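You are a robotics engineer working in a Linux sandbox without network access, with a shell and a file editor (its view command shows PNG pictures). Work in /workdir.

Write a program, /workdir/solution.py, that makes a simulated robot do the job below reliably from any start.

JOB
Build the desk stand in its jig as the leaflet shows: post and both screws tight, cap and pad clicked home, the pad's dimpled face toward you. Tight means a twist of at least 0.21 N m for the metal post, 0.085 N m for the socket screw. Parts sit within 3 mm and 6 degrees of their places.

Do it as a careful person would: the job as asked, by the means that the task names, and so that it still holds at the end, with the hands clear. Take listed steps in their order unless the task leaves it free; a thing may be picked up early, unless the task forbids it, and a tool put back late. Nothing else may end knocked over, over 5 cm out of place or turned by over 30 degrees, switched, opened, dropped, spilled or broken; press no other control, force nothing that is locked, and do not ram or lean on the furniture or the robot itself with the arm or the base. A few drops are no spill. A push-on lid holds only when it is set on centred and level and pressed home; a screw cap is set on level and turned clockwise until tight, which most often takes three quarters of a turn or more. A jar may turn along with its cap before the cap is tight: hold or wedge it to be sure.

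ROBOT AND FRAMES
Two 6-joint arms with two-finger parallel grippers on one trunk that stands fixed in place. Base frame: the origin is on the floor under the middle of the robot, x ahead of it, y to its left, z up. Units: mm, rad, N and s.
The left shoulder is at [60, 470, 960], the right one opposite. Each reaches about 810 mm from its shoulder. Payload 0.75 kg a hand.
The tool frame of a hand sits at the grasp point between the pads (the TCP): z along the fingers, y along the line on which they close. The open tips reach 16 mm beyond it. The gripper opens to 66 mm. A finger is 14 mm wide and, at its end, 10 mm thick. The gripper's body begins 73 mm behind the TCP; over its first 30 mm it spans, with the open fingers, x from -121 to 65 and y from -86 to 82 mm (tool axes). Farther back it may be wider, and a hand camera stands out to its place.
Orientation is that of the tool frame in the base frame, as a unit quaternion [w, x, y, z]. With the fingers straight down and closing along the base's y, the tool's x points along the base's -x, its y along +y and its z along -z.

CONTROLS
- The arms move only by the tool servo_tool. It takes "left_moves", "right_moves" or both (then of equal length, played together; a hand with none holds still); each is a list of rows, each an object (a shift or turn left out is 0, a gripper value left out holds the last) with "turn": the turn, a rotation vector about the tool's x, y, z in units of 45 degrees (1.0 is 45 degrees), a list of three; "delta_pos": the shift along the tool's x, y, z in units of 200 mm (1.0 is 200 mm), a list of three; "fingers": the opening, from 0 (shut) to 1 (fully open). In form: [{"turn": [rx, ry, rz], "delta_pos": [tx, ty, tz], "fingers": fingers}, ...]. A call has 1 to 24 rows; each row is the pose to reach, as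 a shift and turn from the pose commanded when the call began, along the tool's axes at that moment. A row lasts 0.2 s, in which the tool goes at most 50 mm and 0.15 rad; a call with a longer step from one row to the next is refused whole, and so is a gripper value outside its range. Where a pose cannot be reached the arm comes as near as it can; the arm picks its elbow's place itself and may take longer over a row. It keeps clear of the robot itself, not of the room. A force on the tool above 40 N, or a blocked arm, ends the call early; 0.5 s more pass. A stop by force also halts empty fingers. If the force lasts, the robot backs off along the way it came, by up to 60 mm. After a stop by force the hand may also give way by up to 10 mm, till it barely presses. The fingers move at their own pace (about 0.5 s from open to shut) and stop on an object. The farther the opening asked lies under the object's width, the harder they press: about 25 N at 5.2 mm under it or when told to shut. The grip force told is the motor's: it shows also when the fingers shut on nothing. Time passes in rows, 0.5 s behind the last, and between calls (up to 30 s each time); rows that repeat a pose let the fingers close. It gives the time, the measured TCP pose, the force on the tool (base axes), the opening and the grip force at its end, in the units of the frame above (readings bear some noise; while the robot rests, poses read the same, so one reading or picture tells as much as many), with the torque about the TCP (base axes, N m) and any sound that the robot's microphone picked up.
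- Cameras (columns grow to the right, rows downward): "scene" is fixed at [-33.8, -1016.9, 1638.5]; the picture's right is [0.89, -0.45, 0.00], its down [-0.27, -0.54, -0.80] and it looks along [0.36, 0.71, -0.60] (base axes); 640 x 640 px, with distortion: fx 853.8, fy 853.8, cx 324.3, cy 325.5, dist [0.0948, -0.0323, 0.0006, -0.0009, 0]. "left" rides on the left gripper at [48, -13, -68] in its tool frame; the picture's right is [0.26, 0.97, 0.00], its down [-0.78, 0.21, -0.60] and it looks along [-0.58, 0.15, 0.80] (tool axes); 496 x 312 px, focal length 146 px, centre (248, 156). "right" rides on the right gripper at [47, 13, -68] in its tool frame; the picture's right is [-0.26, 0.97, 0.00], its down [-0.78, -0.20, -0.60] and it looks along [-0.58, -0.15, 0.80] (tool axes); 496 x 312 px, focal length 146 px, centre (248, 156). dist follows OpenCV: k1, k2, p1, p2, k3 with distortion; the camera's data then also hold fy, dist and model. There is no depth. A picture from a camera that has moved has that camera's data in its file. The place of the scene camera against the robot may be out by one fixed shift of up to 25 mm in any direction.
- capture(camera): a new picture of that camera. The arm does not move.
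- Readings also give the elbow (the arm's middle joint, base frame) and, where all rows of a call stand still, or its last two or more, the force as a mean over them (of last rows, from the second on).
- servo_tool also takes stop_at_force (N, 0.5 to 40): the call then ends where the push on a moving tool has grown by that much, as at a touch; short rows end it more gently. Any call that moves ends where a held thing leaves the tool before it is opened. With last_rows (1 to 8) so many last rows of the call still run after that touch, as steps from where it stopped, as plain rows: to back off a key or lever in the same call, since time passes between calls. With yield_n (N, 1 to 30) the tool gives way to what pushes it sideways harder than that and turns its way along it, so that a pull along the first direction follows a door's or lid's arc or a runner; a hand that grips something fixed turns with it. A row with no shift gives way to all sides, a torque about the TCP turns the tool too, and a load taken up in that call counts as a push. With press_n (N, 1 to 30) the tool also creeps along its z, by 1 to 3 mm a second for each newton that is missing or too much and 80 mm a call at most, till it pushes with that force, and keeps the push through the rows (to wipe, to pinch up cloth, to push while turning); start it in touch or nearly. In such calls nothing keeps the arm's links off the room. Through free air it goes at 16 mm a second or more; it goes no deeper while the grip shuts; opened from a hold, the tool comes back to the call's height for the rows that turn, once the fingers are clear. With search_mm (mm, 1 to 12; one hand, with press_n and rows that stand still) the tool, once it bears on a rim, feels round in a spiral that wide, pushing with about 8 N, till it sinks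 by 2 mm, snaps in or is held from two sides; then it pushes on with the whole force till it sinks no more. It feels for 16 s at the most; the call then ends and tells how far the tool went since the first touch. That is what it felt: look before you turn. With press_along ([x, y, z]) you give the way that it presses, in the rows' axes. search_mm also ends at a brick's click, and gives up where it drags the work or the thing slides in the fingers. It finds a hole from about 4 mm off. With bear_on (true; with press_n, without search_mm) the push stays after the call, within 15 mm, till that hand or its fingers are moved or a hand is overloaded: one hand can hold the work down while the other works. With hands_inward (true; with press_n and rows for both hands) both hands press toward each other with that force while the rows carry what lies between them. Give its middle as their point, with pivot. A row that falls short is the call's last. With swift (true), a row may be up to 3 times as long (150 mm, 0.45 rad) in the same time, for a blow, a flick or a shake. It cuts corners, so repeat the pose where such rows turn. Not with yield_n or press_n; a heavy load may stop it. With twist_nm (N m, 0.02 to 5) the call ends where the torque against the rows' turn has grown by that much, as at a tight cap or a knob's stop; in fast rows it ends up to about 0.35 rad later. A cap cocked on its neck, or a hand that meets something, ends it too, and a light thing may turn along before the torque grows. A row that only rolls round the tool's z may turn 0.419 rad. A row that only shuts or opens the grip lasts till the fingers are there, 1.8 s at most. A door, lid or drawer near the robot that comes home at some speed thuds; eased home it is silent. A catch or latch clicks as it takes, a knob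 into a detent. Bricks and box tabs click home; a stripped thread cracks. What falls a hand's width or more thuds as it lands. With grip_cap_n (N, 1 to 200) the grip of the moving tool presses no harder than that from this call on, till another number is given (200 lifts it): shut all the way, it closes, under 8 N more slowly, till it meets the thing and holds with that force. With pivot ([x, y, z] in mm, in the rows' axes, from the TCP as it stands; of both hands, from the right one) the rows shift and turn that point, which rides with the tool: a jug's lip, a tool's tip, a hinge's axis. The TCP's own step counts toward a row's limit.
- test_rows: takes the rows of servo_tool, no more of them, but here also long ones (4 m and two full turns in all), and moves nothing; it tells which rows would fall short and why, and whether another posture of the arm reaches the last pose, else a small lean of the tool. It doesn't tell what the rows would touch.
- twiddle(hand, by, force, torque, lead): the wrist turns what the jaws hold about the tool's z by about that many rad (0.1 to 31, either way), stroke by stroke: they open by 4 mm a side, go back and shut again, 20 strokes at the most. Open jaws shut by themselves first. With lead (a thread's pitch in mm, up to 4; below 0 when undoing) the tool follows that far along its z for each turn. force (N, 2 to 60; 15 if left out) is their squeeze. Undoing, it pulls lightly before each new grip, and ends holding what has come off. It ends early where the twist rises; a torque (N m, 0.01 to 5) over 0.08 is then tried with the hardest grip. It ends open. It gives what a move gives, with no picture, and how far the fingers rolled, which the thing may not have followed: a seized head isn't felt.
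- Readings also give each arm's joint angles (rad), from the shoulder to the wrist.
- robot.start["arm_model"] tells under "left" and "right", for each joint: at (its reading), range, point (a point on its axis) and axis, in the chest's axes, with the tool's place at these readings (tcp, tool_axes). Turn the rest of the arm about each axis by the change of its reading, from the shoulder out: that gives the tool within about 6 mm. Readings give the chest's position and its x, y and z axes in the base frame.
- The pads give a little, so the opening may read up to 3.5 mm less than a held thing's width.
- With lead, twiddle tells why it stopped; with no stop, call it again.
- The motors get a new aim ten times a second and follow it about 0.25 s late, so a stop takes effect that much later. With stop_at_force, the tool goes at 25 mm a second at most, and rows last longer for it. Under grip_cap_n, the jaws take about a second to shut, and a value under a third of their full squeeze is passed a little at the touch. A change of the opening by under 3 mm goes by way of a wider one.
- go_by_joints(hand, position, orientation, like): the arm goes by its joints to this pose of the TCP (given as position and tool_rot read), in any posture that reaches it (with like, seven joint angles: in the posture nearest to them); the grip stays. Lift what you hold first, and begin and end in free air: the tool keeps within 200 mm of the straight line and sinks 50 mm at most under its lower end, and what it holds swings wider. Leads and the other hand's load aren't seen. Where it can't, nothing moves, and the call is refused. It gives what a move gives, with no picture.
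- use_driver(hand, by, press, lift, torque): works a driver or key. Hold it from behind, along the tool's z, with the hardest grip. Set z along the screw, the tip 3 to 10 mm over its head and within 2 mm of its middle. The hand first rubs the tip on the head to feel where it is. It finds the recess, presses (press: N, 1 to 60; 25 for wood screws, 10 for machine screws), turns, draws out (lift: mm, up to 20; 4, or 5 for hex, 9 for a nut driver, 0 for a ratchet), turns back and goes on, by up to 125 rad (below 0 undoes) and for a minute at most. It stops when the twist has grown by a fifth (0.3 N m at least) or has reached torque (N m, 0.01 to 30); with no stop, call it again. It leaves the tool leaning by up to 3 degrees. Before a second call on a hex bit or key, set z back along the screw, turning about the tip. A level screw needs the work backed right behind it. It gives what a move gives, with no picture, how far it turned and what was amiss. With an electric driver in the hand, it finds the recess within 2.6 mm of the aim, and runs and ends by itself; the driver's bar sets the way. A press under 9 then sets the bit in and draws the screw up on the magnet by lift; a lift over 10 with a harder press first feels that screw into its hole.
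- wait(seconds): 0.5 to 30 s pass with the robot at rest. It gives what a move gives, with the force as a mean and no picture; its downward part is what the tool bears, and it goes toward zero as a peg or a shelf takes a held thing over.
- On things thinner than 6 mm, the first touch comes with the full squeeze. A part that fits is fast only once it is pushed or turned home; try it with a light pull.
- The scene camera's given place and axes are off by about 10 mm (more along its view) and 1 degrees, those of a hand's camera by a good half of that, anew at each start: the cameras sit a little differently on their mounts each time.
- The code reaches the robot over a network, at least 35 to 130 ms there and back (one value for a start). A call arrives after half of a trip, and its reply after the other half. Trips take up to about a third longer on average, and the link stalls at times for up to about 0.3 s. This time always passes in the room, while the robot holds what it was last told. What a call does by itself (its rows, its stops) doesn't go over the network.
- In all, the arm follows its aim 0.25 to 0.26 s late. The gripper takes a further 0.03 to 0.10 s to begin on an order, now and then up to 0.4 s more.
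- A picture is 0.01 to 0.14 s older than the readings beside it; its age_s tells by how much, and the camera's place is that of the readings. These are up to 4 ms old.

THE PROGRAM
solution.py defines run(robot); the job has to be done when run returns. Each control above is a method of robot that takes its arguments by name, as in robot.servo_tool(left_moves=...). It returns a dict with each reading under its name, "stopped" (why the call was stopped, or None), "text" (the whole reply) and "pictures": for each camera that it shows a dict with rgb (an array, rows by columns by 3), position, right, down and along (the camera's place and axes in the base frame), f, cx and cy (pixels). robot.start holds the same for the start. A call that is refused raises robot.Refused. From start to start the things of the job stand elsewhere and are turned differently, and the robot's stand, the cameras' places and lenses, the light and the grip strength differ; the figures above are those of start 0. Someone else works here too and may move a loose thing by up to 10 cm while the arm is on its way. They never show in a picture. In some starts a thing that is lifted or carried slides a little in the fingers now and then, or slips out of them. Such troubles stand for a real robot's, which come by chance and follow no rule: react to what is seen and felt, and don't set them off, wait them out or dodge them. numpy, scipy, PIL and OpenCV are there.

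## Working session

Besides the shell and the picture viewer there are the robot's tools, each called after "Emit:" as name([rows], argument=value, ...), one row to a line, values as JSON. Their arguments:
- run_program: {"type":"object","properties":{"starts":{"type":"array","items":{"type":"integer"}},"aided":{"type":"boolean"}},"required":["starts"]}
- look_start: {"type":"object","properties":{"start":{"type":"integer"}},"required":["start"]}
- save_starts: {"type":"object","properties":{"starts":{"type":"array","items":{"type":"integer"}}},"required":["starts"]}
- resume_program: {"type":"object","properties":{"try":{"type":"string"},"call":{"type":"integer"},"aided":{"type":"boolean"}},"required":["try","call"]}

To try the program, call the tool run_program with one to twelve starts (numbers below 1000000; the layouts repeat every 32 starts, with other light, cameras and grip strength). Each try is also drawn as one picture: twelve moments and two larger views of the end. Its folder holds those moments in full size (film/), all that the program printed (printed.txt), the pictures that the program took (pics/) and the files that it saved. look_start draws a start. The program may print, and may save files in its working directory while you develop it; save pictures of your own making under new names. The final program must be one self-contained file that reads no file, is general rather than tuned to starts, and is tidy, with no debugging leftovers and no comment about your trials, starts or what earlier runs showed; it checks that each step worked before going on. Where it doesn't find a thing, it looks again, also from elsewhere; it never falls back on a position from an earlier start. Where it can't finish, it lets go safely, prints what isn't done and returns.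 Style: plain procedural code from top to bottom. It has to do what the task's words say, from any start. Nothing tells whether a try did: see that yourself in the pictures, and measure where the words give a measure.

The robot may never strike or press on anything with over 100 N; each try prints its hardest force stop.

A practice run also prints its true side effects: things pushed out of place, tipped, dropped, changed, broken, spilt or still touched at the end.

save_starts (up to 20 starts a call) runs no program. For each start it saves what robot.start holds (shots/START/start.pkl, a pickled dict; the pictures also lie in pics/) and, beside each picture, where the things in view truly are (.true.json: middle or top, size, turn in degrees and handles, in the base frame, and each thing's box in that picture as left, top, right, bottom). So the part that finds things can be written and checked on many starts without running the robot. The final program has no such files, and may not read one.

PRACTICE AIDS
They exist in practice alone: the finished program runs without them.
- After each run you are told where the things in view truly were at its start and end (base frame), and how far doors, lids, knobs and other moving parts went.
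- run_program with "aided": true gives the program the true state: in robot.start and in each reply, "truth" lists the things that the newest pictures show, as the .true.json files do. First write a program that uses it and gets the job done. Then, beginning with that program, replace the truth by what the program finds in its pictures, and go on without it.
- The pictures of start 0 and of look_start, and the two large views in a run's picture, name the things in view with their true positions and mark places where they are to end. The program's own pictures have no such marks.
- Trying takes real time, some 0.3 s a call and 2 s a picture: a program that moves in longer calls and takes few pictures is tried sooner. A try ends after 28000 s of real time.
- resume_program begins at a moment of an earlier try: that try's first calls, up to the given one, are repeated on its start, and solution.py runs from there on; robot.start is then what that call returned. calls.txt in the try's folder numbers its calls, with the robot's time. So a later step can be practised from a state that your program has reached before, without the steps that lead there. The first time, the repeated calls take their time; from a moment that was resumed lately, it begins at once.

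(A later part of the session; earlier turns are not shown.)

```bash
cd /workdir && cat src/p4*.py
```

```text
# ---------------------------------------------------------------- moving

REACH = 594.
LEAN, ROLL = np.eye(6)[[1, 5]]
RUN_UP = np.array([.55, -.6, -.8, 0, 0, 1.2]) * DEG
STIFFNESS = .8
OVER_LOOSE = TABLE + 130
PINCH = np.array([3., 0., 10.])
FINGER_POINTS = np.vstack([np.linspace(a, b, 6) for a, b in (
    ((9, 0, 16.5), (22, 7, -55)), ((-2, 0, 16.5), (-23, 6, -46)), ((9, 6, 16.5), (19, 24, -28)), ((-2, 6, 16.5), (-19, 24, -28)),
    ((20, 30, -36), (22, 45, -60)), ((-20, 30, -36), (-22, 45, -60)), ((3, 12, 2), (0, 45, -60)))])
BODY_POINTS = np.array([(x, y, z) for xs, ys, zs in (
    ((-20, 0, 20), np.linspace(-86, 86, 9), (-73, -103)), ((42, 65), (-26, 0, 26), (-62, -90)),
    ((-45, -70, -95, -121), (-26, 0, 26), (-82, -130)), ((-36, 0, 36), (-36, 0, 36), (-130, -165, -200, -235)))
    for x in xs for y in ys for z in zs], float)
ARM_MARGINS = np.r_[np.zeros(2 * len(FINGER_POINTS)), np.full(len(BODY_POINTS), 6), np.full(8, 42)]


def order(control, **arguments):
    """Calls the robot. A part that slips out, or an arm that is stopped, ends the step at hand."""
    reply = getattr(state['robot'], control)(**arguments)
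    state['sounds'] += reply.get('heard') or ''
    if reply['stopped']:
        state['command'] = dict.fromkeys(HANDS)
    if control != 'go_by_joints' or reply['stopped']:
        take_reply(reply)
        for hand in HANDS:
            name = held_by(hand)
            if name and (gap_of(hand) < things[name]['width'] - 5.5 or 'left the tool' in (reply['stopped'] or '')):
                lose(name, True)
                raise RuntimeError('the ' + name + ' slipped out')
    if reply['stopped']:
        raise RuntimeError('an arm was stopped')
    return reply


def lose(name, dropped):
    state['lost'][name], state['dropped'] = pose_of(name), name if dropped else None
    del things[name]


def tool_pose(point, heading, tilt=0.):
    """The tool pinching at a point, its camera looking along a heading, its fingers tilted that way."""
    return frame(rot_z(heading) @ rot_y(-tilt) @ DOWN, point) @ frame(p=-PINCH)


def raised(T, height):
    return frame(T[:3, :3], T[:3, 3] + height * UP)


def within_reach(hand, T, reach=REACH):
    """The pose, drawn toward the shoulder at its own height as far as the arm needs."""
    T = T.copy()
    while stretch(hand, T) > reach:
        inward = (SHOULDER[hand] - T[:3, 3] + WRIST * T[:3, 2])[:2]
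        T[:2, 3] += 2 * inward / np.linalg.norm(inward)
    return T


def readings_for(hand, T):
    """The joint readings at which the tool truly is at T."""
    q = joints_for(hand, T)
    return q - error_basis(hand, q) @ state['errors'][hand][:-6]


def leg(hand, start, end, pace):
    """Poses along a straight line, turning as the joints would, a row apart."""
    q0, q1 = joints_for(hand, start), joints_for(hand, end)
    count = int(1 + max(np.linalg.norm(end[:3, 3] - start[:3, 3]) / pace, abs(q1 - q0).max() / .13))
    return [frame(chain(hand, q0 + s * (q1 - q0))[0][:3, :3], start[:3, 3] + s * (end[:3, 3] - start[:3, 3]))
            for s in np.arange(1, count + 1) / count]


def friction(q):
    """A joint rests at its command plus a lag, give or take a band. Gives both; the shoulder's grow with its load."""
    links = chain('left', q)[3]
    shoulder = .58 * np.hypot(*(links[0] + links[1])[:2])
    return np.array([0, .25 + shoulder, .55, 0, 0, 0]) * DEG, np.array([.15, shoulder, .3, .15, .25, .28]) * DEG


def at_ease(hand):
    """The command that leaves every joint where it is, in the middle of its band."""
    return state['joints'][hand] - friction(state['joints'][hand])[0]


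def swing(hand, *aims):
    """Commands the joints to aims that are close by, and lets them come to rest."""
    for aim in aims:
        T = within_reach(hand, chain(hand, aim)[0], REACH + 6)
        order('go_by_joints', hand=hand, position=T[:3, 3].tolist(), like=list(state['reply'][hand + '_joint angles']),
              orientation=np.roll(Rotation.from_matrix(T[:3, :3]).as_quat(), 1).tolist())
        state['command'][hand] = T
    order('wait', seconds=.5)


def steer(hand, aims, gap=None):
    """Commands the joints through a list of aims."""
    if state['command'][hand] is None:
        swing(hand, at_ease(hand))
    poses = [state['command'][hand]]
    for q in aims:
        T = within_reach(hand, chain(hand, q)[0], REACH + 5)
        start, step = poses[-1], to_twist(invert(poses[-1]) @ T)
        turn = .41 if abs(step[:5]).max() < 1e-7 else .147
        count = int(1 + max(np.linalg.norm(step[:3]) / 49, np.linalg.norm(step[3:]) / turn))
        poses += [start @ from_twist(step * (k + 1) / count) for k in range(count)]
    state['command'][hand] = None
    while len(poses) > 1:
        shifts = [to_twist(invert(poses[0]) @ T) for T in poses[1:25]]
        count = next((k + 1 for k, d in enumerate(shifts) if np.linalg.norm(d[3:]) > 2.7), len(shifts))
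        rows = [{'delta_pos': (d[:3] / 200).tolist(), 'turn': (d[3:] / (45 * DEG)).tolist()} for d in shifts[:count]]
        if gap is not None:
            rows[0]['fingers'] = gap / OPENING
        if 'out of reach' in order('servo_tool', **{hand + '_moves': rows})['text']:
            return swing(hand, at_ease(hand))
        del poses[:count]
    state['command'][hand] = poses[0]


def move(hand, *goals, pace=40., gap=None):
    """Takes the tool through true poses along straight lines, easing into the last."""
    poses = [pose_of(hand)]
    for goal in goals:
        poses += leg(hand, poses[-1], goal, pace)
    path = [readings_for(hand, T) for T in poses]
    path[-1:] = [path[-1] + share * (path[-2] - path[-1]) for share in (.35, .1, 0, 0, 0)]
    aims, edge = [], np.zeros(6)
    for before, q in zip(path, path[1:]):
        lag, band = friction(q)
        edge = np.clip(edge + 8 * (q - before), -band, band)
        aims.append(q - lag + edge)
    steer(hand, aims, gap)
    if np.linalg.norm((pose_of(hand) - within_reach(hand, goals[-1], REACH + 5))[:3, 3]) > 18:
        swing(hand, at_ease(hand))
        raise RuntimeError('the ' + hand + ' arm fell short')


def joint_effects(hand, point):
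    """How a point that rides on the hand shifts and turns with each joint."""
    _, axes, points, _ = chain(hand, state['joints'][hand])
    return np.c_[np.cross(axes, point - points), axes].T


def miss_of(hand, goal, spot):
    return apply(goal, spot) - apply(pose_of(hand), spot)


def is_at(hand, goal, spot, side, height):
    miss = miss_of(hand, goal, spot)
    return np.hypot(*miss[:2]) < side and abs(miss[2]) < height and np.trace(goal[:3, :3].T @ pose_of(hand)[:3, :3]) > 2.9993


def settle(hand, goal, spot, side, height, tries):
    """Brings a spot on the tool to where the goal has it.

    Single joints stick and jump, but the same short run-up of all joints ends alike each time.
    So the run-up is repeated, its aim trimmed by the last miss.
    """
    J = joint_effects(hand, apply(pose_of(hand), spot))
    away = RUN_UP.copy()
    away[3:5] = np.clip(-np.linalg.lstsq(J[:2, 3:5], J[:2] @ RUN_UP, rcond=.01)[0], -3 * DEG, 3 * DEG)
    for attempt in range(tries):
        if is_at(hand, goal, spot, side, height):
            break
        q = readings_for(hand, at(*state['trim'][hand]) @ goal)
        lag, band = friction(q)
        edge = np.sign(away) * band
        swing(hand, q - lag + away + edge, q - lag - edge)
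        miss = miss_of(hand, goal, spot)
        state['trim'][hand] = np.clip(state['trim'][hand] + miss * (.85 if abs(miss).max() > 1 else .55), -5, 5)


def sink(hand, depth):
    """Lowers the shoulder's command by some mm; where the hand is held up, each mm presses with about 0.8 N. Gives the way gone."""
    tip = apply(pose_of(hand), PINCH)
    shoulder = joints_for(hand, state['command'][hand])[1] - depth / joint_effects(hand, tip)[2, 1]
    swing(hand, at_ease(hand) * (1 - LEAN) + shoulder * LEAN)
    return tip[2] - apply(pose_of(hand), PINCH)[2]


def glide(hand, goal):
    """Goes on to a pose a little farther down, where a part that is held fits closely."""
    q = readings_for(hand, at(*state['trim'][hand]) @ goal)
    lag, band = friction(q)
    edge = np.clip(4 * (q - state['joints'][hand]) / DEG, -1, 1)
    swing(hand, q - lag + band * edge, q - lag + band * np.maximum(edge, 2 * LEAN - 1))


def relax(hand):
    steer(hand, [at_ease(hand)])


def set_gap(hand, gap):
    order('servo_tool', **{hand + '_moves': [{'fingers': gap / OPENING}] * 2})


def held_by(hand):
    return next((name for name, thing in things.items() if thing['on'] == hand), None)


def arm_points(hand, T, gap):
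    """Points on the fingers, the gripper and the forearm."""
    elbow, wrist = chain(hand, joints_for(hand, T))[2][2:4]
    fingers = [finger_points(FINGER_POINTS, side, gap) for side in (-1, 1)]
    return np.vstack([apply(T, np.vstack(fingers + [BODY_POINTS])), np.linspace(wrist, elbow, 8)])


def room_round(points, but=()):
    """How far points stay from the known things."""
    room = np.full(points.shape[:-1], FREE)
    if 'leaflet' in state:
        local = apply(invert(state['leaflet']), points)
        room[local[..., 1] > -40] = clearance(BACKDROP, local[local[..., 1] > -40])
    for name in things:
        if name not in but:
            local, (middle, radius) = apply(invert(pose_of(name)), points), BALL[kind_of(name)]
            near = np.linalg.norm(local - middle, axis=-1) < radius + 60
            room[near] = np.minimum(room[near], clearance(SHAPES[kind_of(name)], local[near]))
    return room


def arm_room(hand, poses, gap, but=()):
    """For each pose, the room that is left between the arm and the things or the table."""
    points = np.array([arm_points(hand, T, gap) for T in poses])
    room = np.minimum(room_round(points, but), points[..., 2] - TABLE + 4)
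    return (room - ARM_MARGINS).min(1)


def joints_allow(hand, T):
    q = joints_for(hand, T)
    return stretch(hand, T) <= REACH and (q > JOINT_LOW).all() and (q < JOINT_HIGH).all()


def travel(hand, goal, gap=None):
    """Goes up, across as low as is clear of everything, and down to the goal."""
    start, load = pose_of(hand), held_by(hand)
    hanging = np.array([[0., 0., 17.]])
    if load:
        hanging = np.vstack([hanging, apply(things[load]['pose'], edge_points(SHAPES[kind_of(load)], FREE * UP, 8.)[0])])
    lowest = [apply(T, hanging)[:, 2].min() for T in (start, goal)]
    far = np.linalg.norm(goal[:2, 3] - start[:2, 3]) > 40 or np.trace(goal[:3, :3].T @ start[:3, :3]) < 2.9
    for level in np.arange(OVER_LOOSE if far else min(lowest), 1100, 20):
        over = [within_reach(hand, raised(T, max(0, level - low)), max(584, stretch(hand, T))) for T, low in zip((start, goal), lowest)]
        path = over[:1] + leg(hand, *over, 20)
        if (arm_room(hand, path, max(gap or 0, gap_of(hand)), [load]).min() > 6 * far
                and room_round(np.array([apply(T, hanging) for T in path]), [load]).min() > 6 + 8 * far):
            break
    move(hand, *over, goal, gap=gap)


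def park(hand):
    place = tool_pose((270, -SIDE[hand] * 470, 1040), 0)
    if np.linalg.norm(pose_of(hand)[:3, 3] - place[:3, 3]) > 60:
        travel(hand, place)
```

```bash
cd /workdir && cat src/p5*.py
```

```text
# ---------------------------------------------------------------- finding

CELL = 2.
GROUNDS = TABLE + np.array([0, 3, 8])
BENCH = (230, 810, -590, 430)
# Where the hands look from: x, y, heading and tilt in degrees.
STATIONS = {
    'right': [(340, -430, 0, 0), (340, -240, -20, 0), (340, -120, 30, 0), (340, 0, 0, 0), (440, -10, 35, 15), (440, -130, -10, 15),
              (520, -130, 20, 30), (440, -280, 20, 15), (540, -280, -15, 30), (640, -350, -25, 18), (650, -480, 25, 18),
              (550, -450, 0, 30), (440, -450, -20, 15)],
    'left': [(340, 340, 0, 0), (340, 190, 20, 0), (340, 60, -30, 0), (340, -30, 0, 0), (440, 0, -35, 15), (520, 50, -20, 30),
             (440, 130, 10, 15), (540, 180, 15, 30), (550, 330, 0, 30), (440, 320, -10, 15)]}
ANY_WAY = np.arange(0, 360, 7.5) * DEG
ACROSS = np.arange(-130, -49, 2.) * DEG
# How the tones (mat, dark, unlike all round it, and a constant) speak for a thing: on its top and round its foot.
TONES = dict.fromkeys(('foot', 'dome', 'sleeve', 'collar', 'cap', 'holder', 'pad'), ((0, 1, 0, 0), (0, -1, 0, 0)))
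TONES.update(dict.fromkeys(FIXTURES, ((-1, -1, 0, 1), (1, 0, 0, -1))))
TONES.update(dict.fromkeys(('post', 'weight', 'nylon', 'cup'), ((-1, -1, 0, 1), (0, -1, 0, 0))))
TONES.update(arm=((-1, 0, 0, 1), (1, 0, 0, -1)), screw=((0, 0, 3, 0), (0, -1, -1, 0)))


def recall(view):
    """Sets the arm's readings back to those of an earlier view and gives the camera's pose."""
    set_joints(view['hand'], view['joints'])
    return locate_camera(view['hand'])[0]


def tones_of(view):
    """For each pixel: how much it is mat, dark, and a small spot unlike its surroundings."""
    colour = cv2.GaussianBlur(view['rgb'].astype(np.float32), (0, 0), .6)
    green = (colour[..., 1] - colour[..., 0]) / (colour[..., 1] + 15)
    mat = view['free'] & (green > .25) & (colour[..., 1] > 70)
    mat_green, mat_light = (np.median(green[mat]), np.median(colour[mat, 1])) if mat.sum() > 300 else (.5, 160)
    dark = np.clip((.8 - colour[..., 1] / mat_light) / .25, 0, 1)
    usual = cv2.medianBlur(view['rgb'], 21)
    odd = np.clip(4 * abs(colour - usual).max(2) / (usual[..., 1] + mat_light / 4), 0, 1).astype(np.float32)
    ends = [np.round(10 * np.array([np.cos(a), np.sin(a)])).astype(int) for a in np.arange(0, 180, 11.25) * DEG]
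    strokes = [cv2.line(np.zeros((21, 21), np.uint8), (10 - end).tolist(), (10 + end).tolist(), 1) for end in ends]
    spot = odd - np.max([cv2.morphologyEx(odd, cv2.MORPH_OPEN, stroke) for stroke in strokes], axis=0)
    return np.dstack([np.clip(2 * green / mat_green - .6, 0, 1) * (1 - dark), dark, spot * (usual[..., 1] > .6 * mat_light),
                      view['free']]).astype(np.float32)


def unexplained(view):
    """The view with its camera's pose, the plates passing for mat, and what stands up from the ground blanked out."""
    camera, tones, shown = recall(view), tones_of(view), np.ones(view['free'].shape, np.float32)

    def paint(image, name, solid, value):
        ahead = apply(invert(camera) @ pose_of(name), edge_points([solid[:8] + (True,)], FREE * UP, 4.)[0])
        if (ahead[:, 2] > 15).any():
            cv2.fillConvexPoly(image, cv2.convexHull(project(view, ahead[ahead[:, 2] > 15]).round().astype(np.int32)), value)
        return image

    for name in FIXTURES if 'rack' in things else ():
        tones[..., 0] = paint(tones[..., 0].copy(), name, SHAPES[name][0], 1)
    for name in things:
        for solid in SHAPES[kind_of(name)][name in FIXTURES:]:
            paint(shown, name, solid, 0)
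    shown = cv2.erode(shown, np.ones((3, 3)))
    tones[..., 3] *= shown
    return dict(view, camera=camera, edges=view['edges'] * shown[..., None], tones=tones)


def plan_views(views, box, blur):
    views = [unexplained(view) for view in views]
    return functools.cache(lambda height: plan_view(views, height, box, blur))


def plan_view(views, height, box, blur):
    """The views' edges, as doubled angles, and their colour, laid on a level plane and averaged."""
    xs, ys = np.arange(box[0], box[1], CELL), np.arange(box[2], box[3], CELL)
    grid = np.dstack([*np.meshgrid(xs, ys, indexing='ij'), np.full((len(xs), len(ys)), height)]).astype(np.float32)
    edges, tones, cover = 0, 0, 1e-3
    for view in views:
        camera = view['camera']
        rows, columns = np.nonzero(view['edges'].any(2))
        double = view['edges'][rows, columns] @ [1, 1j]
        angle = np.angle(double) / 2
        ends = []
        for shift in (0, 1):
            pixels = np.c_[columns - shift * np.sin(angle), rows + shift * np.cos(angle)]
            rays = np.c_[(pixels - view['centre']) / view['f'], np.ones(len(rows))] @ camera[:3, :3].T
            ends.append((camera[:2, 3] + rays[:, :2] * (camera[2, 3] - height) / np.maximum(-rays[:, 2:], .05)) @ [1, 1j])
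        way = ends[1] - ends[0]
        i, j = ((ends[0].real - box[0]) / CELL).round().astype(int), ((ends[0].imag - box[2]) / CELL).round().astype(int)
        on = (i >= 0) & (i < len(xs)) & (j >= 0) & (j < len(ys))
        marks = (abs(double) * way ** 2 / (abs(way) * CELL + 1e-9))[on]
        laid = np.dstack([np.bincount((i * len(ys) + j)[on], part, grid.size // 3).reshape(grid.shape[:2])
                          for part in (marks.real, marks.imag)]).astype(np.float32)
        ahead = apply(invert(camera).astype(np.float32), grid)
        shown = cv2.remap(view['tones'], *project(view, ahead).astype(np.float32).transpose(2, 0, 1), cv2.INTER_LINEAR)
        weight = shown[..., 3:] * (np.clip((camera[2, 3] - height) / np.linalg.norm(ahead, axis=2), 0, 1) ** 4)[..., None]
        edges, tones, cover = edges + weight * widened(laid, blur / CELL), tones + weight * shown[..., :3], cover + weight
    return (edges / (cover + .1)).astype(np.float32), (tones / (cover + [0, 0, .15])).astype(np.float32)


@functools.cache
def template(kind):
    """What a kind of thing shows in plan views: level edges with their weights, points on its top, points round its foot."""
    solids, (middle, radius) = SHAPES[kind], BALL[kind]
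    points, ways = edge_points(solids, (0, 0, FREE), max(2., radius / 9))
    points, ways = points[ways[:, 2] == 0], ways[ways[:, 2] == 0] @ [1, 1j, 0]
    eyes = [np.array([150 * np.cos(a), 150 * np.sin(a), 300]) for a in np.arange(6) * 60 * DEG]
    weights = np.mean([~hidden(solids, points, eye, -.15) for eye in eyes], axis=0) ** 2
    span = np.linspace(-radius - 7, radius + 7, 41)
    floor = np.c_[np.repeat(span, 41) + middle[0], np.tile(span, 41) + middle[1], np.zeros(41 * 41)]
    tops = np.vstack([floor[clearance([s], floor + (s[4] - 1.2) * UP) < -1] + s[4] * UP for s in solids if s[8]])
    tops = tops[~hidden(solids, tops, FREE * UP, -.15)]
    away = clearance([s[:3] + (-FREE, FREE) + s[5:] for s in solids], floor)
    around = floor[(away > 3) & (away < 5 + radius / 12)]
    keep = weights > .1
    return points[keep], ways[keep], weights[keep] / weights[keep].sum(), tops[::len(tops) // 25 + 1], around[::len(around) // 25 + 1]


def sightings(kind, plans, box, yaws, base=TABLE, count=4):
    """The free places in a box where a kind of thing fits the plan views best: (merit, pose)."""
    points, ways, weights, tops, around = template(kind)
    border = int(2 * BALL[kind][1] / CELL) + 8
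    shape = plans(base)[0].shape[:2]
    padded = {}

    def add(merit, points, yaw, layer, shares):
        cells = (points @ rot_z(yaw).T / CELL).round().astype(int) + border
        for (i, j, _), height, share in zip(cells, np.round((base + points[:, 2]) / 3) * 3, np.broadcast_to(shares, len(points))):
            if (height, layer) not in padded:
                edges, tones = plans(height)
                image = edges[..., layer] if layer < 2 else tones @ np.float32(TONES[kind][layer - 2][:3]) + TONES[kind][layer - 2][3]
                padded[height, layer] = cv2.copyMakeBorder(np.ascontiguousarray(image), *[border] * 4, cv2.BORDER_CONSTANT)
            cv2.scaleAdd(padded[height, layer][i:i + shape[0], j:j + shape[1]], share, merit, merit)

    best, best_yaw = np.full(shape, -1, np.float32), np.zeros(shape)
    for yaw in yaws:
        merit = np.zeros(shape, np.float32)
        double = weights * (ways * np.exp(1j * yaw)) ** 2
        add(merit, points, yaw, 0, double.real)
        add(merit, points, yaw, 1, double.imag)
        add(merit, tops, yaw, 2, .3 / len(tops))
        add(merit, around, yaw, 3, .3 / len(around))
        best_yaw[merit > best] = yaw
        best = np.maximum(best, merit)
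    best[cv2.blur(plans(TABLE)[1][..., 0], (border, border)) < .15] = -1
    found, cross = [], 4 * np.vstack([np.eye(3), -np.eye(3)])
    for _ in range(80):
        i, j = np.unravel_index(best.argmax(), shape)
        pose = at(box[0] + i * CELL, box[2] + j * CELL, base, best_yaw[i, j])
        if any(ground(point) == base for point in apply(pose, cross)) and room_round(apply(pose, footprint(kind))).min() > -2:
            found.append((best[i, j], pose))
        cv2.circle(best, (int(j), int(i)), 7, -1, -1)
        if len(found) == count:
            break
    return found


def ground(point):
    """The height of the table or of the plate that lies at a point."""
    for name in FIXTURES:
        plate = SHAPES[name][0]
        if name in things and clearance([plate], apply(invert(pose_of(name)), point) * [1, 1, 0]) <= 0:
            return TABLE + plate[4]
    return TABLE


@functools.cache
def footprint(kind):
    """Points low on a thing, in its middle and round its side, that must stay clear of other things."""
    points = np.vstack([edge_points([s[:8] + (True,) for s in SHAPES[kind]], FREE * UP, 4.)[0], np.zeros(3)])
    return np.c_[points[:, :2], np.maximum(points[:, 2], 2.5 if kind in FIXTURES else 9)]


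def refine(views, names, least=.3):
    for view in views:
        recall(view)
        for name in names:
            track(view, name, least)


def find_jig(views):
    box, found = (230, 620, -400, 220), []
    for view in views:
        if view['middling']:
            found += [(*best, recall(view)) for best in sightings('jig', plan_views([view], box, 5), box, ACROSS[::2], count=1)]
    _, pose, camera = max(found, key=lambda best: best[0])
    put('jig', None, pose, spread(20, .1, .1, 5))
    refine(sorted(views, key=lambda view: np.linalg.norm(recall(view)[:2, 3] - camera[:2, 3])), ['jig'], .35)


def find_leaflet(mat):
    cells, found = np.dstack(np.mgrid[-125:126, -125:126, :1][..., 0]) * CELL, []
    for yaw in np.arange(-105, -74) * DEG:
        local = cells @ rot_z(yaw)
        away = clearance([block(0, 50, -1, 1, 420, 100)], local)
        inside, rim = away < 0, (away > 0) & (away < 12) & (local[..., 1] < 30)
        merit = cv2.filter2D(mat, -1, rim / rim.sum() - inside / inside.sum())
        i, j = np.unravel_index(merit.argmax(), merit.shape)
        found.append((merit[i, j], at(BENCH[0] + i * CELL, BENCH[2] + j * CELL, TABLE, yaw)))
    state['leaflet'] = max(found, key=lambda best: best[0])[1]


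def backing(name, pose, views):
    """How well the nearest views bear out a part at a pose."""
    middle, radius = BALL[kind_of(name)]
    cov = np.diag(spread(2.5, .1, .1, 0 if kind_of(name) in ROUND else 5) ** 2)
    supports = []
    for view in sorted(views, key=lambda view: np.linalg.norm(recall(view)[:3, 3] - pose[:3, 3])):
        found = match(view, recall(view), name, pose, cov)
        supports += [found['support']] if found else []
        if len(supports) == 4:
            break
    return sum(supports) / max(len(supports), 2)


def likely_poses(name, views, plans, box):
    """Where the views show a loose part, from the best place on."""
    kind = kind_of(name)
    things.pop(name, None)
    counts = (10, 3, 5) if kind == 'screw' else (4,)
    found = [best for base, count in zip(GROUNDS, counts)
             for best in sightings(kind, plans, box, [0] if kind in ROUND else ANY_WAY, base, count)]
    return sorted(((merit + 1.5 * backing(name, pose, views), pose) for merit, pose in found), key=lambda best: -best[0])


def put_loose(name, pose):
    put(name, None, pose, spread(3, .1, .1, 0 if kind_of(name) in ROUND else 6))


def tour(hand, stations, height=975):
    park(OTHER[hand])
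    views = []
    for x, y, heading, tilt in stations:
        T = within_reach(hand, tool_pose((x, y, height), heading * DEG, tilt * DEG), 584)
        if joints_allow(hand, T) and arm_room(hand, [T], OPENING)[0] > 8:
            travel(hand, T, gap=OPENING)
            views.append(dict(snapshot(hand), middling=x < 400 and abs(y) < 130))
    return views


def survey(views):
    find_jig(views)
    plans = plan_views(views, BENCH, 2.5)
    find_leaflet(plans(TABLE)[1][..., 0])
    for name in FIXTURES[1:]:
        put(name, None, sightings(name, plans, BENCH, ACROSS, count=1)[0][1], spread(4, .1, .1, 2))
    refine(views, FIXTURES, .35)
    put('pad', 'rack', at(z=9), spread(1.5, .3, 1, 1.5))
    for k, number in enumerate('12'):
        put('weight' + number, 'tray', at(-47.5 + 95 * k, 0, 16), spread(.6, .2, .1, 0))
        put('nylon' + number, 'board', at(BOARD_POSTS[k], 0, 16), spread(.4, .2, .1, 0))
        put('cup' + number, 'board', at(BOARD_POSTS[k + 2], 0, 16), spread(.5, .2, .1, 0))
    plans = plan_views(views, BENCH, 2)
    for name in ('dome', 'foot', 'sleeve', 'post', 'collar', 'cap', 'arm', 'holder'):
        for merit, pose in likely_poses(name, views, plans, BENCH)[:1]:
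            put_loose(name, pose)
    refine(views, list(things))
    plans = plan_views(views, BENCH, 1.6)
    screws = likely_poses('screw1', views, plans, BENCH)
    state['mat'] = plans(TABLE)[1][..., 0]
    take_reply(state['reply'])
    return [pose for merit, pose in screws]
```

```bash
cd /workdir && sed -n 1,260p src/p6*.py
```

```text
# ---------------------------------------------------------------- choosing a grip

ALL_ROUND, LENGTHWISE, CROSSWISE = range(24), (0, 12), (6, 18)
# Where a part may be pinched: along it, the fingertips' height on it, its width there, the headings, the cost.
GRIPS = {
    'foot': [(0, 16, 15.6, ALL_ROUND, 0)],
    'weight': [(0, 0, 56, ALL_ROUND, 0)],
    'dome': [(0, 25, 39, ALL_ROUND, 0)],
    'post': [(0, 63, 32, ALL_ROUND, 0), (0, 91, 21.2, ALL_ROUND, 1)],
    'sleeve': [(0, 59, 40, ALL_ROUND, 0)],
    'collar': [(0, 3, 42, ALL_ROUND, 0), (50, 19, 10.2, ALL_ROUND, 30)],
    'cap': [(0, 2, 39.2, ALL_ROUND, 0)],
    'nylon': [(0, -3, 24, ALL_ROUND, 0)],
    'arm': [(35, 2, 17.5, LENGTHWISE, 0), (89, 19, 10.2, ALL_ROUND, 30)],
    'cup': [(0, .6, 22, ALL_ROUND, 0)],
    'screw': [(0, 12, 9.6, ALL_ROUND, 0)],
    'holder': [(34, 13, 17.5, LENGTHWISE, 0), (0, 2, 24, ALL_ROUND, 2), (34, 17, 24, CROSSWISE, 3)],
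    'pad': [(0, 90, 8, LENGTHWISE, 0), (0, 70, 8, LENGTHWISE, 1)],
}
# Where each part ends: on what, where on it, how far above that its way is free, and where it begins to fit closely.
SEATS = {
    'foot': ('jig', at(z=8), 5, 5),
    'weight1': ('foot', at(z=4), 48, 31),
    'weight2': ('foot', at(z=10), 42, 25),
    'dome': ('foot', at(z=4), 48, 18.5),
    'post': ('foot', at(z=42), 10, 10),
    'sleeve': ('post', at(), 111, 81),
    'collar': ('post', at(z=81.7), 30, 30),
    'cap': ('post', at(z=102), 9, 9),
    'nylon1': ('collar', at(50, 0, 12), 19, 19),
    'arm': ('collar', at(50, 0, 14), 17, 17),
    'cup1': ('arm', at(z=13.3), 4.4, 4.4),
    'nylon2': ('arm', at(89, 0, 13.3), 19, 19),
    'screw1': ('collar', at(50, 0, 27.3), 8, 3.8),
    'holder': ('arm', at(89, 0, 15.3), 17, 17),
    'cup2': ('holder', at(z=13.3), 4.4, 4.4),
    'screw2': ('arm', at(89, 0, 28.8), 6, 3.8),
    'pad': ('holder', at(34, 0, 11.5), 20.5, 20.5),
}
HEADINGS = np.arange(0, 360, 15) * DEG
TILTS = np.array([0, 6, 12, 18, 24, 30, 36, 42, 48, -12, -24]) * DEG
RELAY_COST = 5


def upright(T):
    return at(*T[:3, 3], yaw_of(T))


def seat_of(name):
    """Where a part is to end, turned as the jig is."""
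    base, place = SEATS[name][:2]
    T, jig = pose_of(base) @ place, pose_of('jig')
    if name in FORKS:
        way = apply(jig, FORKS[name]) - T[:3, 3]
        return at(*T[:3, 3], np.arctan2(way[1], way[0]))
    return T @ at(yaw=yaw_of(jig) - yaw_of(T))


def wide_for(width):
    return min(OPENING, width + 18)


def lift_for(name):
    return 45 if name == 'pad' else 25


@functools.cache
def grips_on(kind):
    """The tool's poses on a part, its widths and the costs, in rows that differ only by their heading."""
    grips, widths, costs = [], [], []
    for along, tips, width, headings, cost in GRIPS[kind]:
        fingers = np.vstack([finger_points(FINGER_POINTS, side, width + 4) for side in (-1, 1)])
        for tilt in TILTS:
            grips.append([tool_pose((along, 0, tips + 6.8 * np.cos(tilt) + 4.3 * abs(np.sin(tilt))), way, tilt) for way in HEADINGS])
            widths.append(width)
            costs.append([cost + (tilt / .5) ** 2 if k in headings and clearance(SHAPES[kind], apply(grip, fingers)).min() > 0 else FREE
                          for k, grip in enumerate(grips[-1])])
    return np.array(grips), widths, np.array(costs)


def efforts(name, pose, lift, spare=18):
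    """For each hand and grip, what it costs to hold a part at a pose and to lift it from there; FREE where it can't."""
    grips, widths, own = grips_on(kind_of(name))
    costs = np.full((len(HANDS), *own.shape), FREE)
    for h, hand in enumerate(HANDS):
        for row, poses in enumerate(pose @ grips):
            able = [k for k, T in enumerate(poses) if own[row, k] < FREE and joints_allow(hand, T) and joints_allow(hand, raised(T, lift))]
            if able:
                room = np.minimum(*(arm_room(hand, [raised(T, up) for T in poses[able]], min(OPENING, widths[row] + spare), [name])
                                    for up in (0, lift)))
                for k, free in zip(able, room):
                    q, far = joints_for(hand, poses[k]), max(0, stretch(hand, poses[k]) - 545)
                    if free > 0:
                        costs[h, row, k] = (q[5] / 2.2) ** 2 + (q[3] / .8) ** 2 + 6 / (free + 1) + (far / 25) ** 2
    return costs


def best_way(name, taking, giving, precise=False):
    """The cheapest hand and grip for a carry. A round part may arrive at any turn."""
    grips, widths, own = grips_on(kind_of(name))
    if precise:
        eyes = (grips @ MOUNT['right'])[..., :3, 3]
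        giving = giving + own + (np.arctan2(np.hypot(eyes[..., 0], eyes[..., 1]), eyes[..., 2]) / .7) ** 2
    taking = taking + (0 if precise else np.minimum(own, 2 + own / 8))
    total = taking + (giving.min(2, keepdims=True) if kind_of(name) in ROUND else giving)
    h, row, k = np.unravel_index(total.argmin(), total.shape)
    turn = HEADINGS[giving[h, row].argmin()] - HEADINGS[k] if kind_of(name) in ROUND else 0
    return {'cost': total[h, row, k], 'hand': HANDS[h], 'grip': grips[row, k], 'width': widths[row], 'turn': turn}


def free_spots(name):
    """Places on the mat, clear of everything, that lie well for one hand or for both."""
    points = np.array([(x, y, TABLE + 9) for x in range(260, 540, 15) for y in range(-450, 400, 15)], float)
    radius = 30 + np.hypot(*footprint(kind_of(name))[:, :2].T).max() * (.5 if kind_of(name) in ('arm', 'collar', 'holder') else 1)
    cells = ((points[:, :2] - BENCH[::2]) / CELL).astype(int)
    mat = cv2.blur(state['mat'], (int(radius),) * 2)[tuple(cells.T)]
    points = points[(mat > .8) & (room_round(points, [name]) > radius - 15) & (room_round(points - 8 * UP, [name]) > 8)]
    far = np.array([np.maximum(np.hypot(*(points - SHOULDER[hand])[:, :2].T), 400) for hand in HANDS])
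    spots = []
    for order_of_merit in (far[0], far[1], far.max(0), far.max(0), far.max(0)):
        apart = [p for p in points[np.argsort(order_of_merit)] if all(np.linalg.norm(p - other) > 70 for other in spots)]
        spots += apart[:1]
    return [at(x, y, TABLE) for x, y, _ in spots]


def plan_carry(name, relay=True, aside=False):
    """The way to take a part to its seat, or else to a spot from which that goes better. Gives the way and that spot."""
    kind = kind_of(name)
    taking = efforts(name, upright(pose_of(name)), lift_for(name))
    lowest = SEATS[name][3] - 5 if kind == 'nylon' else 2
    giving = 0 * taking if aside else efforts(name, raised(seat_of(name), lowest), SEATS[name][2] + 10 - lowest, 6)
    best, best_spot = best_way(name, taking, giving + FREE * aside, True), None
    wanted = best['cost'] > (RELAY_COST + 5 if relay and kind not in ('nylon', 'cup', 'screw') else FREE / 2)
    for spot in free_spots(name) if wanted and kind not in ('pad', 'nylon') else ():
        for yaw in [0] if kind in ROUND else np.arange(0, 360, 45) * DEG:
            pose = spot @ at(yaw=yaw) @ at(*-BALL[kind][0][:2])
            there = efforts(name, pose, lift_for(name))
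            way = best_way(name, taking, there)
            way['cost'] = way['cost'] / 2 + RELAY_COST + best_way(name, there, giving, True)['cost']
            if way['cost'] < best['cost']:
                best, best_spot = way, pose
    if best['cost'] >= FREE / 2:
        raise RuntimeError('no grip reaches the ' + name)
    return best, best_spot


# ---------------------------------------------------------------- handling

HOVER, SURE = 3., .36
PECKS = [np.array([r * np.cos(a), r * np.sin(a), 0]) for r, a in [(0, 0)] * 2 + [(.7 + .12 * k, 2.4 * k) for k in range(7)]]
SMALL, STURDY = ('nylon', 'cup', 'screw'), ('foot', 'weight', 'dome', 'post', 'sleeve', 'collar', 'cap')
CREEP, SLIDE = np.array([.5, .1, .5, .5 * DEG, 3 * DEG, .5 * DEG]), np.array([2.5, .1, 2.5, 1.5 * DEG, 7 * DEG, 4 * DEG])


def grip_pose(name, way, height=0.):
    return within_reach(way['hand'], raised(upright(pose_of(name)) @ way['grip'], height))


def approach(name, way):
    """Brings the open hand over a part. Gives whether the part is there."""
    hand, kind, loose = way['hand'], kind_of(name), things[name]['on'] is None
    clear = max(s[4] for s in SHAPES[kind]) - apply(way['grip'], PINCH)[2] + 7
    park(OTHER[hand])
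    travel(hand, grip_pose(name, way, clear + 30), gap=wide_for(way['width']))
    for side, turn in ((2.5, 2), (6, 10)):
        if loose:
            loosen(name, spread(side, .1, .1, turn * (kind not in ROUND)))
        support = look(hand, name)
        if support > SURE or not loose:
            break
    if support > .15:
        move(hand, grip_pose(name, way, clear + 6), pace=20)
        support = look(hand, name)
    return support > (SURE if loose else .25)


def pick(name, way):
    hand, slack = way['hand'], .65 if kind_of(name) in SMALL else 1.1
    height = pose_of(hand)[2, 3] - grip_pose(name, way)[2, 3]
    move(hand, grip_pose(name, way, height - 4), grip_pose(name, way, 3), pace=12)
    look(hand, name)
    settle(hand, grip_pose(name, way), PINCH, 1.2 * slack, slack, 5)
    set_gap(hand, 0)
    if not -5 < gap_of(hand) - way['width'] < 3:
        raise RuntimeError('the fingers missed the ' + name)
    state['origin'], state['sounds'] = (dict(way, turn=0), upright(pose_of(name))), ''
    hand_over(name, hand)
    things[name]['width'] = way['width']
    loosen(name, np.array([.7, 2, .4, 2 * DEG, 1.5 * DEG, 2 * DEG]), invert(things[name]['pose']) @ frame(p=PINCH))
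    pin(name, way['grip'] @ frame(p=PINCH), hand, frame(p=PINCH), np.array([FREE, .2, FREE, .7 * DEG, FREE, FREE]))
    move(hand, within_reach(hand, raised(pose_of(hand), lift_for(name))), pace=10)
    look_at_load(hand)


def look_at_load(hand, jolt=1.):
    """Looks how the held part lies in the fingers. It creeps a little with each jolt, and it may have slid."""
    name, view = held_by(hand), snapshot(hand)
    pinch = invert(things[name]['pose']) @ frame(p=PINCH)
    loosen(name, jolt * CREEP, pinch)
    loosen(name, spread(0, 0, 0, jolt * {'foot': 4, 'collar': 2}.get(name, 0)), frame(p=pinch[:3, 3]))
    cov, unmoved = state['cov'].copy(), support_of(view, name, FREE)
    loosen(name, SLIDE, pinch)
    if support_of(view, name, FREE) < unmoved + .05:
        state['cov'] = cov
    track_all(view, name)


def bear_down(hand, push, way, held_up=0.):
    """Sinks by a way at most, until the hand is held up by a push. Gives the mm of command by which it is held up."""
    floor = apply(pose_of(hand), PINCH)[2] - way
    while held_up < push / STIFFNESS and way > 0:
        step = min(way + 1.5, 2 + push / STIFFNESS - held_up, 6)
        held_up += step - sink(hand, step)
        way = apply(pose_of(hand), PINCH)[2] - floor
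    return held_up


def open_and_rise(hand, width):
    set_gap(hand, min(OPENING, width + 14))
    move(hand, within_reach(hand, raised(pose_of(hand), 35)), pace=12)


def set_down(name, way, spot):
    hand = way['hand']

    def over(height):
        return spot @ at(z=height, yaw=way['turn']) @ invert(things[name]['pose'])

    travel(hand, within_reach(hand, over(lift_for(name))))
    look_at_load(hand)
    move(hand, over(8), pace=10)
    settle(hand, over(3), PINCH, 3, 1.5, 2)
    bear_down(hand, 1.6, 12)
    put(name, None, at(*pose_of(name)[:2, 3], spot[2, 3], yaw_of(pose_of(name))), spread(3, .1, .1, 3))
    open_and_rise(hand, way['width'])
    look(hand, name)


def over_seat(name, height):
    """The tool's pose that has the held part at a height over its seat; a round part keeps the turn that it has."""
    return seat_of(name) @ at(z=height, yaw=state['turn']) @ invert(things[name]['pose'])


def above_seat(name):
    seat = seat_of(name)
    return rot_z(yaw_of(seat)) @ apply(invert(seat), pose_of(name)[:3, 3])


def bring(name, way):
    hand, (_, _, free, close) = way['hand'], SEATS[name]
    state['turn'] = way['turn']
    travel(hand, within_reach(hand, over_seat(name, free + 25)))
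    may_have_shifted()
    look_at_load(hand)
    move(hand, over_seat(name, free + 9), pace=10)
    look_at_load(hand, .3)
    if free > close + 10:
        move(hand, over_seat(name, free + 4), over_seat(name, close + 7), pace=8)
        look_at_load(hand, .3)
```

```bash
cd /workdir && sed -n 261,500p src/p6*.py; cat src/p7*.py
```

```text
def may_have_shifted():
    """The stand has play in its nest, the collar turns on the post, and the arm and the holder swing in their forks."""
    for name, deviations in (('foot', spread(.3, 0, .05, .3)), ('collar', spread(.1, .1, .4, 1.2))):
        if name in state['built']:
            loosen(name, deviations)
    for name in FORKS:
        if name in state['built']:
            base, place = SEATS[name][:2]
            loosen(name, spread(.3, .15, .3, .8), invert(things[name]['pose']) @ at(*FORKS[name]))
            pin(name, at(z=7), base, place @ at(z=7, yaw=yaw_of(invert(pose_of(base)) @ pose_of(name))), spread(.6, FREE, FREE, FREE))


def line_up(name, hand, shift):
    """Holds the part just over its seat, where the shoulder alone will swing it in."""
    spot, (_, _, free, close) = things[name]['pose'][:3, 3], SEATS[name]
    height = HOVER + (free - close if free < close + 10 else 0)

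    def goal():
        down = joint_effects(hand, apply(pose_of(hand), spot))[:3, 1]
        hover = np.clip(above_seat(name)[2] - close, height - 1, height + 1)
        return at(*(hover * down / down[2] + shift)) @ over_seat(name, close)

    slack = .7 if kind_of(name) in STURDY else .55
    for tries in (2, 3, 3):
        settle(hand, goal(), spot, .8 * slack, 1.2, tries)
        look_at_load(hand, .1)
        if is_at(hand, goal(), spot, slack, 1.3):
            break


def wiggle(hand, sway, roll):
    """Sways the wrist round in loops and rolls it to and fro while the hand bears down. Gives how far it sank."""
    tip = apply(pose_of(hand), PINCH)
    aim = at_ease(hand) * (1 - LEAN) + joints_for(hand, state['command'][hand]) * LEAN
    bend = np.linalg.pinv(joint_effects(hand, tip)[:2, 3:5], .2)
    steer(hand, [aim + np.clip(min(k, 19 - k) / 4, 0, 1) * np.r_[0, 0, 0, sway * bend @ [np.cos(k), np.sin(k)], roll * np.sin(.65 * k)]
                 for k in range(21)])
    return tip[2] - apply(pose_of(hand), PINCH)[2]


def work_down(name, hand, floor, enough, firm):
    """Bears the part down toward a floor over its seat. Where it catches, a firm hand wiggles it. Gives whether it got low enough."""
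    held_up = 0
    for share in (0, .6, 1) if firm else (0,):
        if share:
            held_up -= wiggle(hand, 7 * share, 3.5 * DEG * share * (kind_of(name) not in ROUND))
        held_up = bear_down(hand, 3.6 if firm else 1.8, above_seat(name)[2] - floor, held_up)
        if above_seat(name)[2] < enough:
            break
    if above_seat(name)[2] > enough - .7:
        may_have_shifted()
        look_at_load(hand)
    return above_seat(name)[2] < enough


def enter(name, hand):
    """Pecks round the seat until the part goes in."""
    close = SEATS[name][3]
    inside = 1.5 if name == 'foot' else close - 3
    for shift in PECKS:
        line_up(name, hand, shift)
        if work_down(name, hand, inside - .8, inside, kind_of(name) in STURDY):
            return True
        if name != 'foot':
            inside = max(inside, min(above_seat(name)[2], close + .5) - 2.6)
    return False


def rest_height(name):
    """How far over its seat a part comes to lie: a tower bears it up where the collar droops."""
    return max(0, apply(pose_of('jig'), FORKS[name])[2] - seat_of(name)[2, 3]) if name in FORKS else 0


def lower(name, hand):
    """Takes the entered part down to its seat. Where it lands beside its fork, it is lifted and set down again."""
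    rest = rest_height(name)
    while above_seat(name)[2] > rest + 13:
        before = above_seat(name)[2]
        glide(hand, over_seat(name, max(before - 14, rest + 9)))
        if before - above_seat(name)[2] < 1.5:
            break
    for nudge in (0, .8, -.8, 0) if name in FORKS else ():
        if work_down(name, hand, rest - 3, rest + 2, True):
            return True
        jig = pose_of('jig')
        fork = apply(invert(seat_of(name)) @ jig, FORKS[name])[0]
        aside = apply(invert(jig) @ pose_of(name), np.array([fork, 0, 0]))[1]
        glide(hand, at(*jig[:3, 1] * (nudge - .5 * aside)) @ over_seat(name, rest + 10))
    return work_down(name, hand, rest - 3, rest + 2, True)


def press_home(name, hand):
    """Presses harder and harder until the part clicks."""
    held_up = 0
    if above_seat(name)[2] > 9:
        glide(hand, over_seat(name, 6))
    while 'snap' not in state['sounds'] and held_up < 28 / STIFFNESS:
        held_up += 3.5 - sink(hand, 3.5)
    return 'snap' in state['sounds']


def is_seated(name, hand, last, least=.3):
    """Looks whether a part that the hand has left at a pose lies on its seat."""
    seat, view, kind = seat_of(name), snapshot(hand), kind_of(name)
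    base = 'jig' if name in FORKS else SEATS[name][0]
    pose = invert(pose_of(base)) @ seat @ at(z=rest_height(name), yaw=yaw_of(invert(seat) @ last))
    put(name, base, pose, spread(.6, .4 if kind == 'cup' else 1.2, 1.5, 0 if kind in ROUND else 4 if name == 'foot' else 2))
    may_have_shifted()
    support, lie = track_all(view, name), to_twist(invert(seat_of(name)) @ pose_of(name))
    if kind in ('cap', 'pad') and state['sounds'].rfind('snap') <= state['sounds'].rfind('pop'):
        return False
    if name == 'foot' and (np.hypot(*lie[3:5]) > 2.2 * DEG or abs(lie[5]) > 4 * DEG):
        return False
    return support > least and np.hypot(*lie[:2]) < 2.5


def let_go(name, way):
    """Opens the hand and looks at the part. Gives whether it lies on its seat."""
    last = pose_of(name)
    hand_over(name, None)
    open_and_rise(way['hand'], way['width'])
    return is_seated(name, way['hand'], last)


# ---------------------------------------------------------------- tightening

PITCH, ROLL_END = 1.25, 2.35
AXLE = np.array([.8, 0, 16.5])
# What a threaded part bears on and how far over that it ends, where the fingertips may turn it (height and width),
# how far it surely turns freely, the torque beyond friction that shows it tight, and how many grips must find that.
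THREADS = {'post': ('foot', 37, ((100, 32), (80, 32), (60, 32)), 22, .26, 1),
           'screw1': ('cup1', -6.6, ((7.2, 9.6),), 37, .04, 3),
           'screw2': ('cup2', -6.6, ((7.2, 9.6),), 37, .04, 3)}


def twist_on(hand):
    return -pose_of(hand)[:3, 2] @ state['reply'][hand + '_moment']


def roll_of(hand):
    return SIDE[hand] * state['joints'][hand][5]


def roll_to(hand, aim, roll, pace):
    start = SIDE[hand] * aim[5]
    angles = np.linspace(start, roll, 2 + int(abs(roll - start) / pace))
    steer(hand, [aim + (SIDE[hand] * angle - aim[5]) * ROLL for angle in angles])


def wind_up(hand, torque):
    """Turns on in small steps. Gives whether the wrist came to bear the torque."""
    aim, borne = at_ease(hand), [0, 0, 0, 0]
    while len(borne) < 11 and np.mean(borne[-4:]) < torque or len(borne) < 8:
        aim = aim + SIDE[hand] * 4.5 * DEG * ROLL
        steer(hand, [aim])
        borne.append(twist_on(hand))
    relax(hand)
    return np.mean(borne[-4:]) >= torque


def turning_pose(name, hand, height, tilt):
    """The tool over a threaded part with its roll wound back. Its fingers close across the jig and so centre the part."""
    jig, part = pose_of('jig'), pose_of(name)
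    point = apply(part, (pose_of(THREADS[name][0])[2, 3] + height - part[2, 3]) * UP)
    point -= jig[:3, 1] * np.clip(apply(invert(jig), point)[1], -1.5, 1.5)
    out = point - SHOULDER[hand]
    heading = np.arctan2(out[1], out[0])
    roll = (heading - yaw_of(jig) + 2.8) % np.pi - 2.8
    return frame(rot_z(heading) @ rot_y(-tilt) @ DOWN, point) @ at(yaw=roll) @ frame(p=-AXLE)


def tighten(name):
    """Turns a part in, stroke by stroke. Near the end the strokes go bit by bit, and the wrist feels for the torque."""
    base, end, holds, free_turn, torque, proofs = THREADS[name]
    hand = min(HANDS, key=lambda hand: np.linalg.norm(pose_of(name)[:3, 3] - SHOULDER[hand]) - 15 * SIDE[hand] * (name != 'post'))
    choices = [(height, width, tilt) for tilt in np.arange(0, 11, 2) * DEG for height, width in holds]
    height, width, tilt = min(choices, key=lambda c: max(stretch(hand, turning_pose(name, hand, c[0], c[2])) - 575, 0) + 100 * c[2])
    top = pose_of(name)[2, 3] + max(s[4] for s in SHAPES[kind_of(name)]) - pose_of(base)[2, 3]
    gap, idle, tight = width + (10 if name == 'post' else 6.5), [.03] * 3, 0
    things[name].setdefault('turned', 0)

    def over(level):
        return within_reach(hand, turning_pose(name, hand, level, tilt))

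    def to_go():
        return max(pose_of(name)[2, 3] - pose_of(base)[2, 3] - end, 0)

    park(OTHER[hand])
    travel(hand, over(top + 25), gap=gap + 4)
    look(hand, name)
    move(hand, over(top + 6), pace=10)
    look(hand, name)
    move(hand, over(top + 3), over(height + 3), pace=10, gap=gap)
    for stroke in range(30):
        if stroke % 3 == 0 or tight or not is_at(hand, over(height + .5 * to_go()), AXLE, 1.2, 2):
            may_have_shifted()
            look(hand, name)
        settle(hand, over(height + .5 * to_go()), AXLE, .8, .9, 4)
        set_gap(hand, 0)
        start, turned = roll_of(hand), things[name]['turned']
        if not -3.5 < gap_of(hand) - width < 2:
            raise RuntimeError('the fingers missed the ' + name)
        while roll_of(hand) < ROLL_END - .1:
            bearing = at_ease(hand) + (friction(state['joints'][hand])[1] + .1 * DEG * (turned < 5)) * LEAN
            roll_to(hand, bearing, min(max(start + free_turn - turned, roll_of(hand) + .8), ROLL_END), .15 if turned < 2 else .3)
            if turned + roll_of(hand) - start < free_turn - 1:
                idle.append(twist_on(hand))
            if twist_on(hand) > np.median(idle) + max(.7 * torque, .1 * (turned < free_turn - 5)):
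                break
        feel = roll_of(hand) < ROLL_END - .1 or twist_on(hand) > np.median(idle) + .7 * torque or tight
        tight = tight + 1 if feel and (name == 'post' or turned > free_turn - 3) and wind_up(hand, np.median(idle) + torque) else 0
        things[name]['turned'] += roll_of(hand) - start
        things[name]['pose'] = raised(things[name]['pose'], -min(.92 * (roll_of(hand) - start) * PITCH / (2 * np.pi), to_go()))
        loosen(name, spread(.1, .3, .3, 0))
        set_gap(hand, gap)
        if tight == proofs:
            break
        roll_to(hand, at_ease(hand), start, .4)
    move(hand, within_reach(hand, raised(pose_of(hand), top - height + 25)), pace=12)
    if tight < proofs:
        raise RuntimeError('the ' + name + ' did not come tight')
    for part, on, place in [('collar', 'post', SEATS['collar'][1])] * (name == 'screw1') + [(name, base, at(z=end))]:
        loosen(part, spread(0, 1, 2, 0))
        pin(part, np.eye(4), on, place @ at(yaw=yaw_of(invert(pose_of(on)) @ pose_of(part))), spread(FREE, .3, .5, FREE))
    look(hand, name)


# ---------------------------------------------------------------- the job

def seen_close(name, pose, height=0.):
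    """Looks closely at a place where a part seems to be. Keeps it there only if it is."""
    put_loose(name, pose)
    loosen(name, spread(0, height, height, 0))
    way = best_way(name, efforts(name, pose, 25), np.zeros((len(HANDS), *grips_on(kind_of(name))[2].shape)), True)
    if way['cost'] >= FREE / 2 or not approach(name, way):
        del things[name]
    return name in things


def is_over_seat(name, point):
    return SEATS[name][0] in ('jig', *state['built']) and np.hypot(*(point - seat_of(name)[:3, 3])[:2]) < 12


def find_again(name):
    """Looks for a part round where it last was, then over the whole bench."""
    x, y, _ = middle = state['lost'].pop(name, at(450, -80, TABLE))[:3, 3]
    if state['dropped'] == name:
        state['dropped'], origin = None, state['origin'][1]
        caught = [seat_of(name) @ at(z=z) for z in (SEATS[name][3], 2)] if is_over_seat(name, middle) else []
        if any(seen_close(name, pose, 2.5) for pose in caught) or (np.hypot(*(origin[:3, 3] - middle)[:2]) < 30 and seen_close(name, origin)):
            return
    hand = min(HANDS, key=lambda hand: np.linalg.norm(middle - SHOULDER[hand]))
    out = np.arctan2(y - SHOULDER[hand][1], x - SHOULDER[hand][0])
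    ring = [(x - 90 * np.cos(a), y - 90 * np.sin(a), a / DEG, 10) for a in out + np.array([-80, -30, 30, 80]) * DEG]
    near = (max(x - 140, BENCH[0]), x + 140, y - 140, y + 140)
    whole = [(hand, [(x + 25, y - 30, heading + 25, tilt) for x, y, heading, tilt in STATIONS[hand]]) for hand in HANDS]
    views = []
    for box, rounds in ((near, [(hand, ring)]), (BENCH, whole)):
        for hand, stations in rounds:
            views += tour(hand, stations, 965 if box is near else 990)
        poses = likely_poses(name, views, plan_views(views, box, 1.8), box) if views else []
        take_reply(state['reply'])
        if any(seen_close(name, pose) for merit, pose in poses[:4]):
            return
    raise RuntimeError('the ' + name + ' is not to be seen')


def take(name, aside=False):
    """Gets a part into a hand that can fit it, by way of a free spot where that is needed, or only sets it aside."""
    for attempt in range(6):
        if name not in things:
            find_again(name)
        way, spot = plan_carry(name, attempt < 2, aside)
        if not approach(name, way):
            lose(name, False)
            continue
        pick(name, way)
        if spot is not None:
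            set_down(name, way, spot)
        if spot is None or aside:
            return way
    raise RuntimeError('the ' + name + ' could not be taken')


def slid_home(name):
    """Looks whether a part that left the fingers over its seat has found the way down by itself."""
    if state['dropped'] != name or not is_over_seat(name, state['lost'][name][:3, 3]):
        return False
    if not is_seated(name, state['origin'][0]['hand'], state['lost'][name], .42):
        del things[name]
    return name in things


def fit(name):
    if name not in state['built'] and not slid_home(name):
        way = take(name)
        hand, kind = way['hand'], kind_of(name)
        for _ in range(2):
            bring(name, way)
            if enter(name, hand) and (kind in SMALL or (press_home if kind in ('cap', 'pad') else lower)(name, hand)):
                break
        else:
            raise RuntimeError('the ' + name + ' did not go home')
        if not let_go(name, way):
            lose(name, True)
            raise RuntimeError('the ' + name + ' is not on its seat')
    state['built'] += [name] * (name not in state['built'])
    if name in THREADS:
        tighten(name)


def back_off():
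    """Puts a held part back where it was, and lifts the hands clear."""
    for hand in HANDS:
        if held_by(hand):
            set_down(held_by(hand), *state['origin'])
        elif arm_room(hand, [pose_of(hand)], gap_of(hand))[0] < 15:
            open_and_rise(hand, gap_of(hand) - 8)


def persist(step, *arguments):
    """Does a step, and starts it anew after a trouble."""
    for attempt in range(4):
        try:
            if attempt:
                back_off()
            return step(*arguments)
        except (RuntimeError, state['robot'].Refused) as trouble:
            print('Trouble:', trouble)
    raise RuntimeError('gave up')


def find_all():
    places = iter(survey([view for hand in HANDS for view in tour(hand, STATIONS[hand])])[:7])
    for name in ('screw1', 'screw2'):
        any(seen_close(name, pose) for pose in places if room_round(apply(pose, footprint('screw'))).min() > -2)


def clear_jig():
    for name in ('screw1', 'screw2'):
        if name not in things:
            find_again(name)
        x, y, _ = apply(invert(pose_of('jig')), pose_of(name)[:3, 3])
        if np.hypot(x, y) < 68 or (0 < x < 125 and abs(y) < 30):
            take(name, aside=True)


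def build(names):
    for name in names:
        persist(fit, name)
        state['done'].append(name)


def withdraw():
    back_off()
    for hand in HANDS:
        park(hand)


def run(robot):
    begin(robot)
    for hand in HANDS:
        seat_camera(view_from(hand, robot.start['pictures'][hand]))
    try:
        persist(find_all)
        persist(clear_jig)
        build(SEATS)
    except RuntimeError:
        print('Not done:', ', '.join(name for name in SEATS if name not in state['done']))
    try:
        persist(withdraw)
    except RuntimeError:
        print('Not done: the hands are not back at the sides')
```

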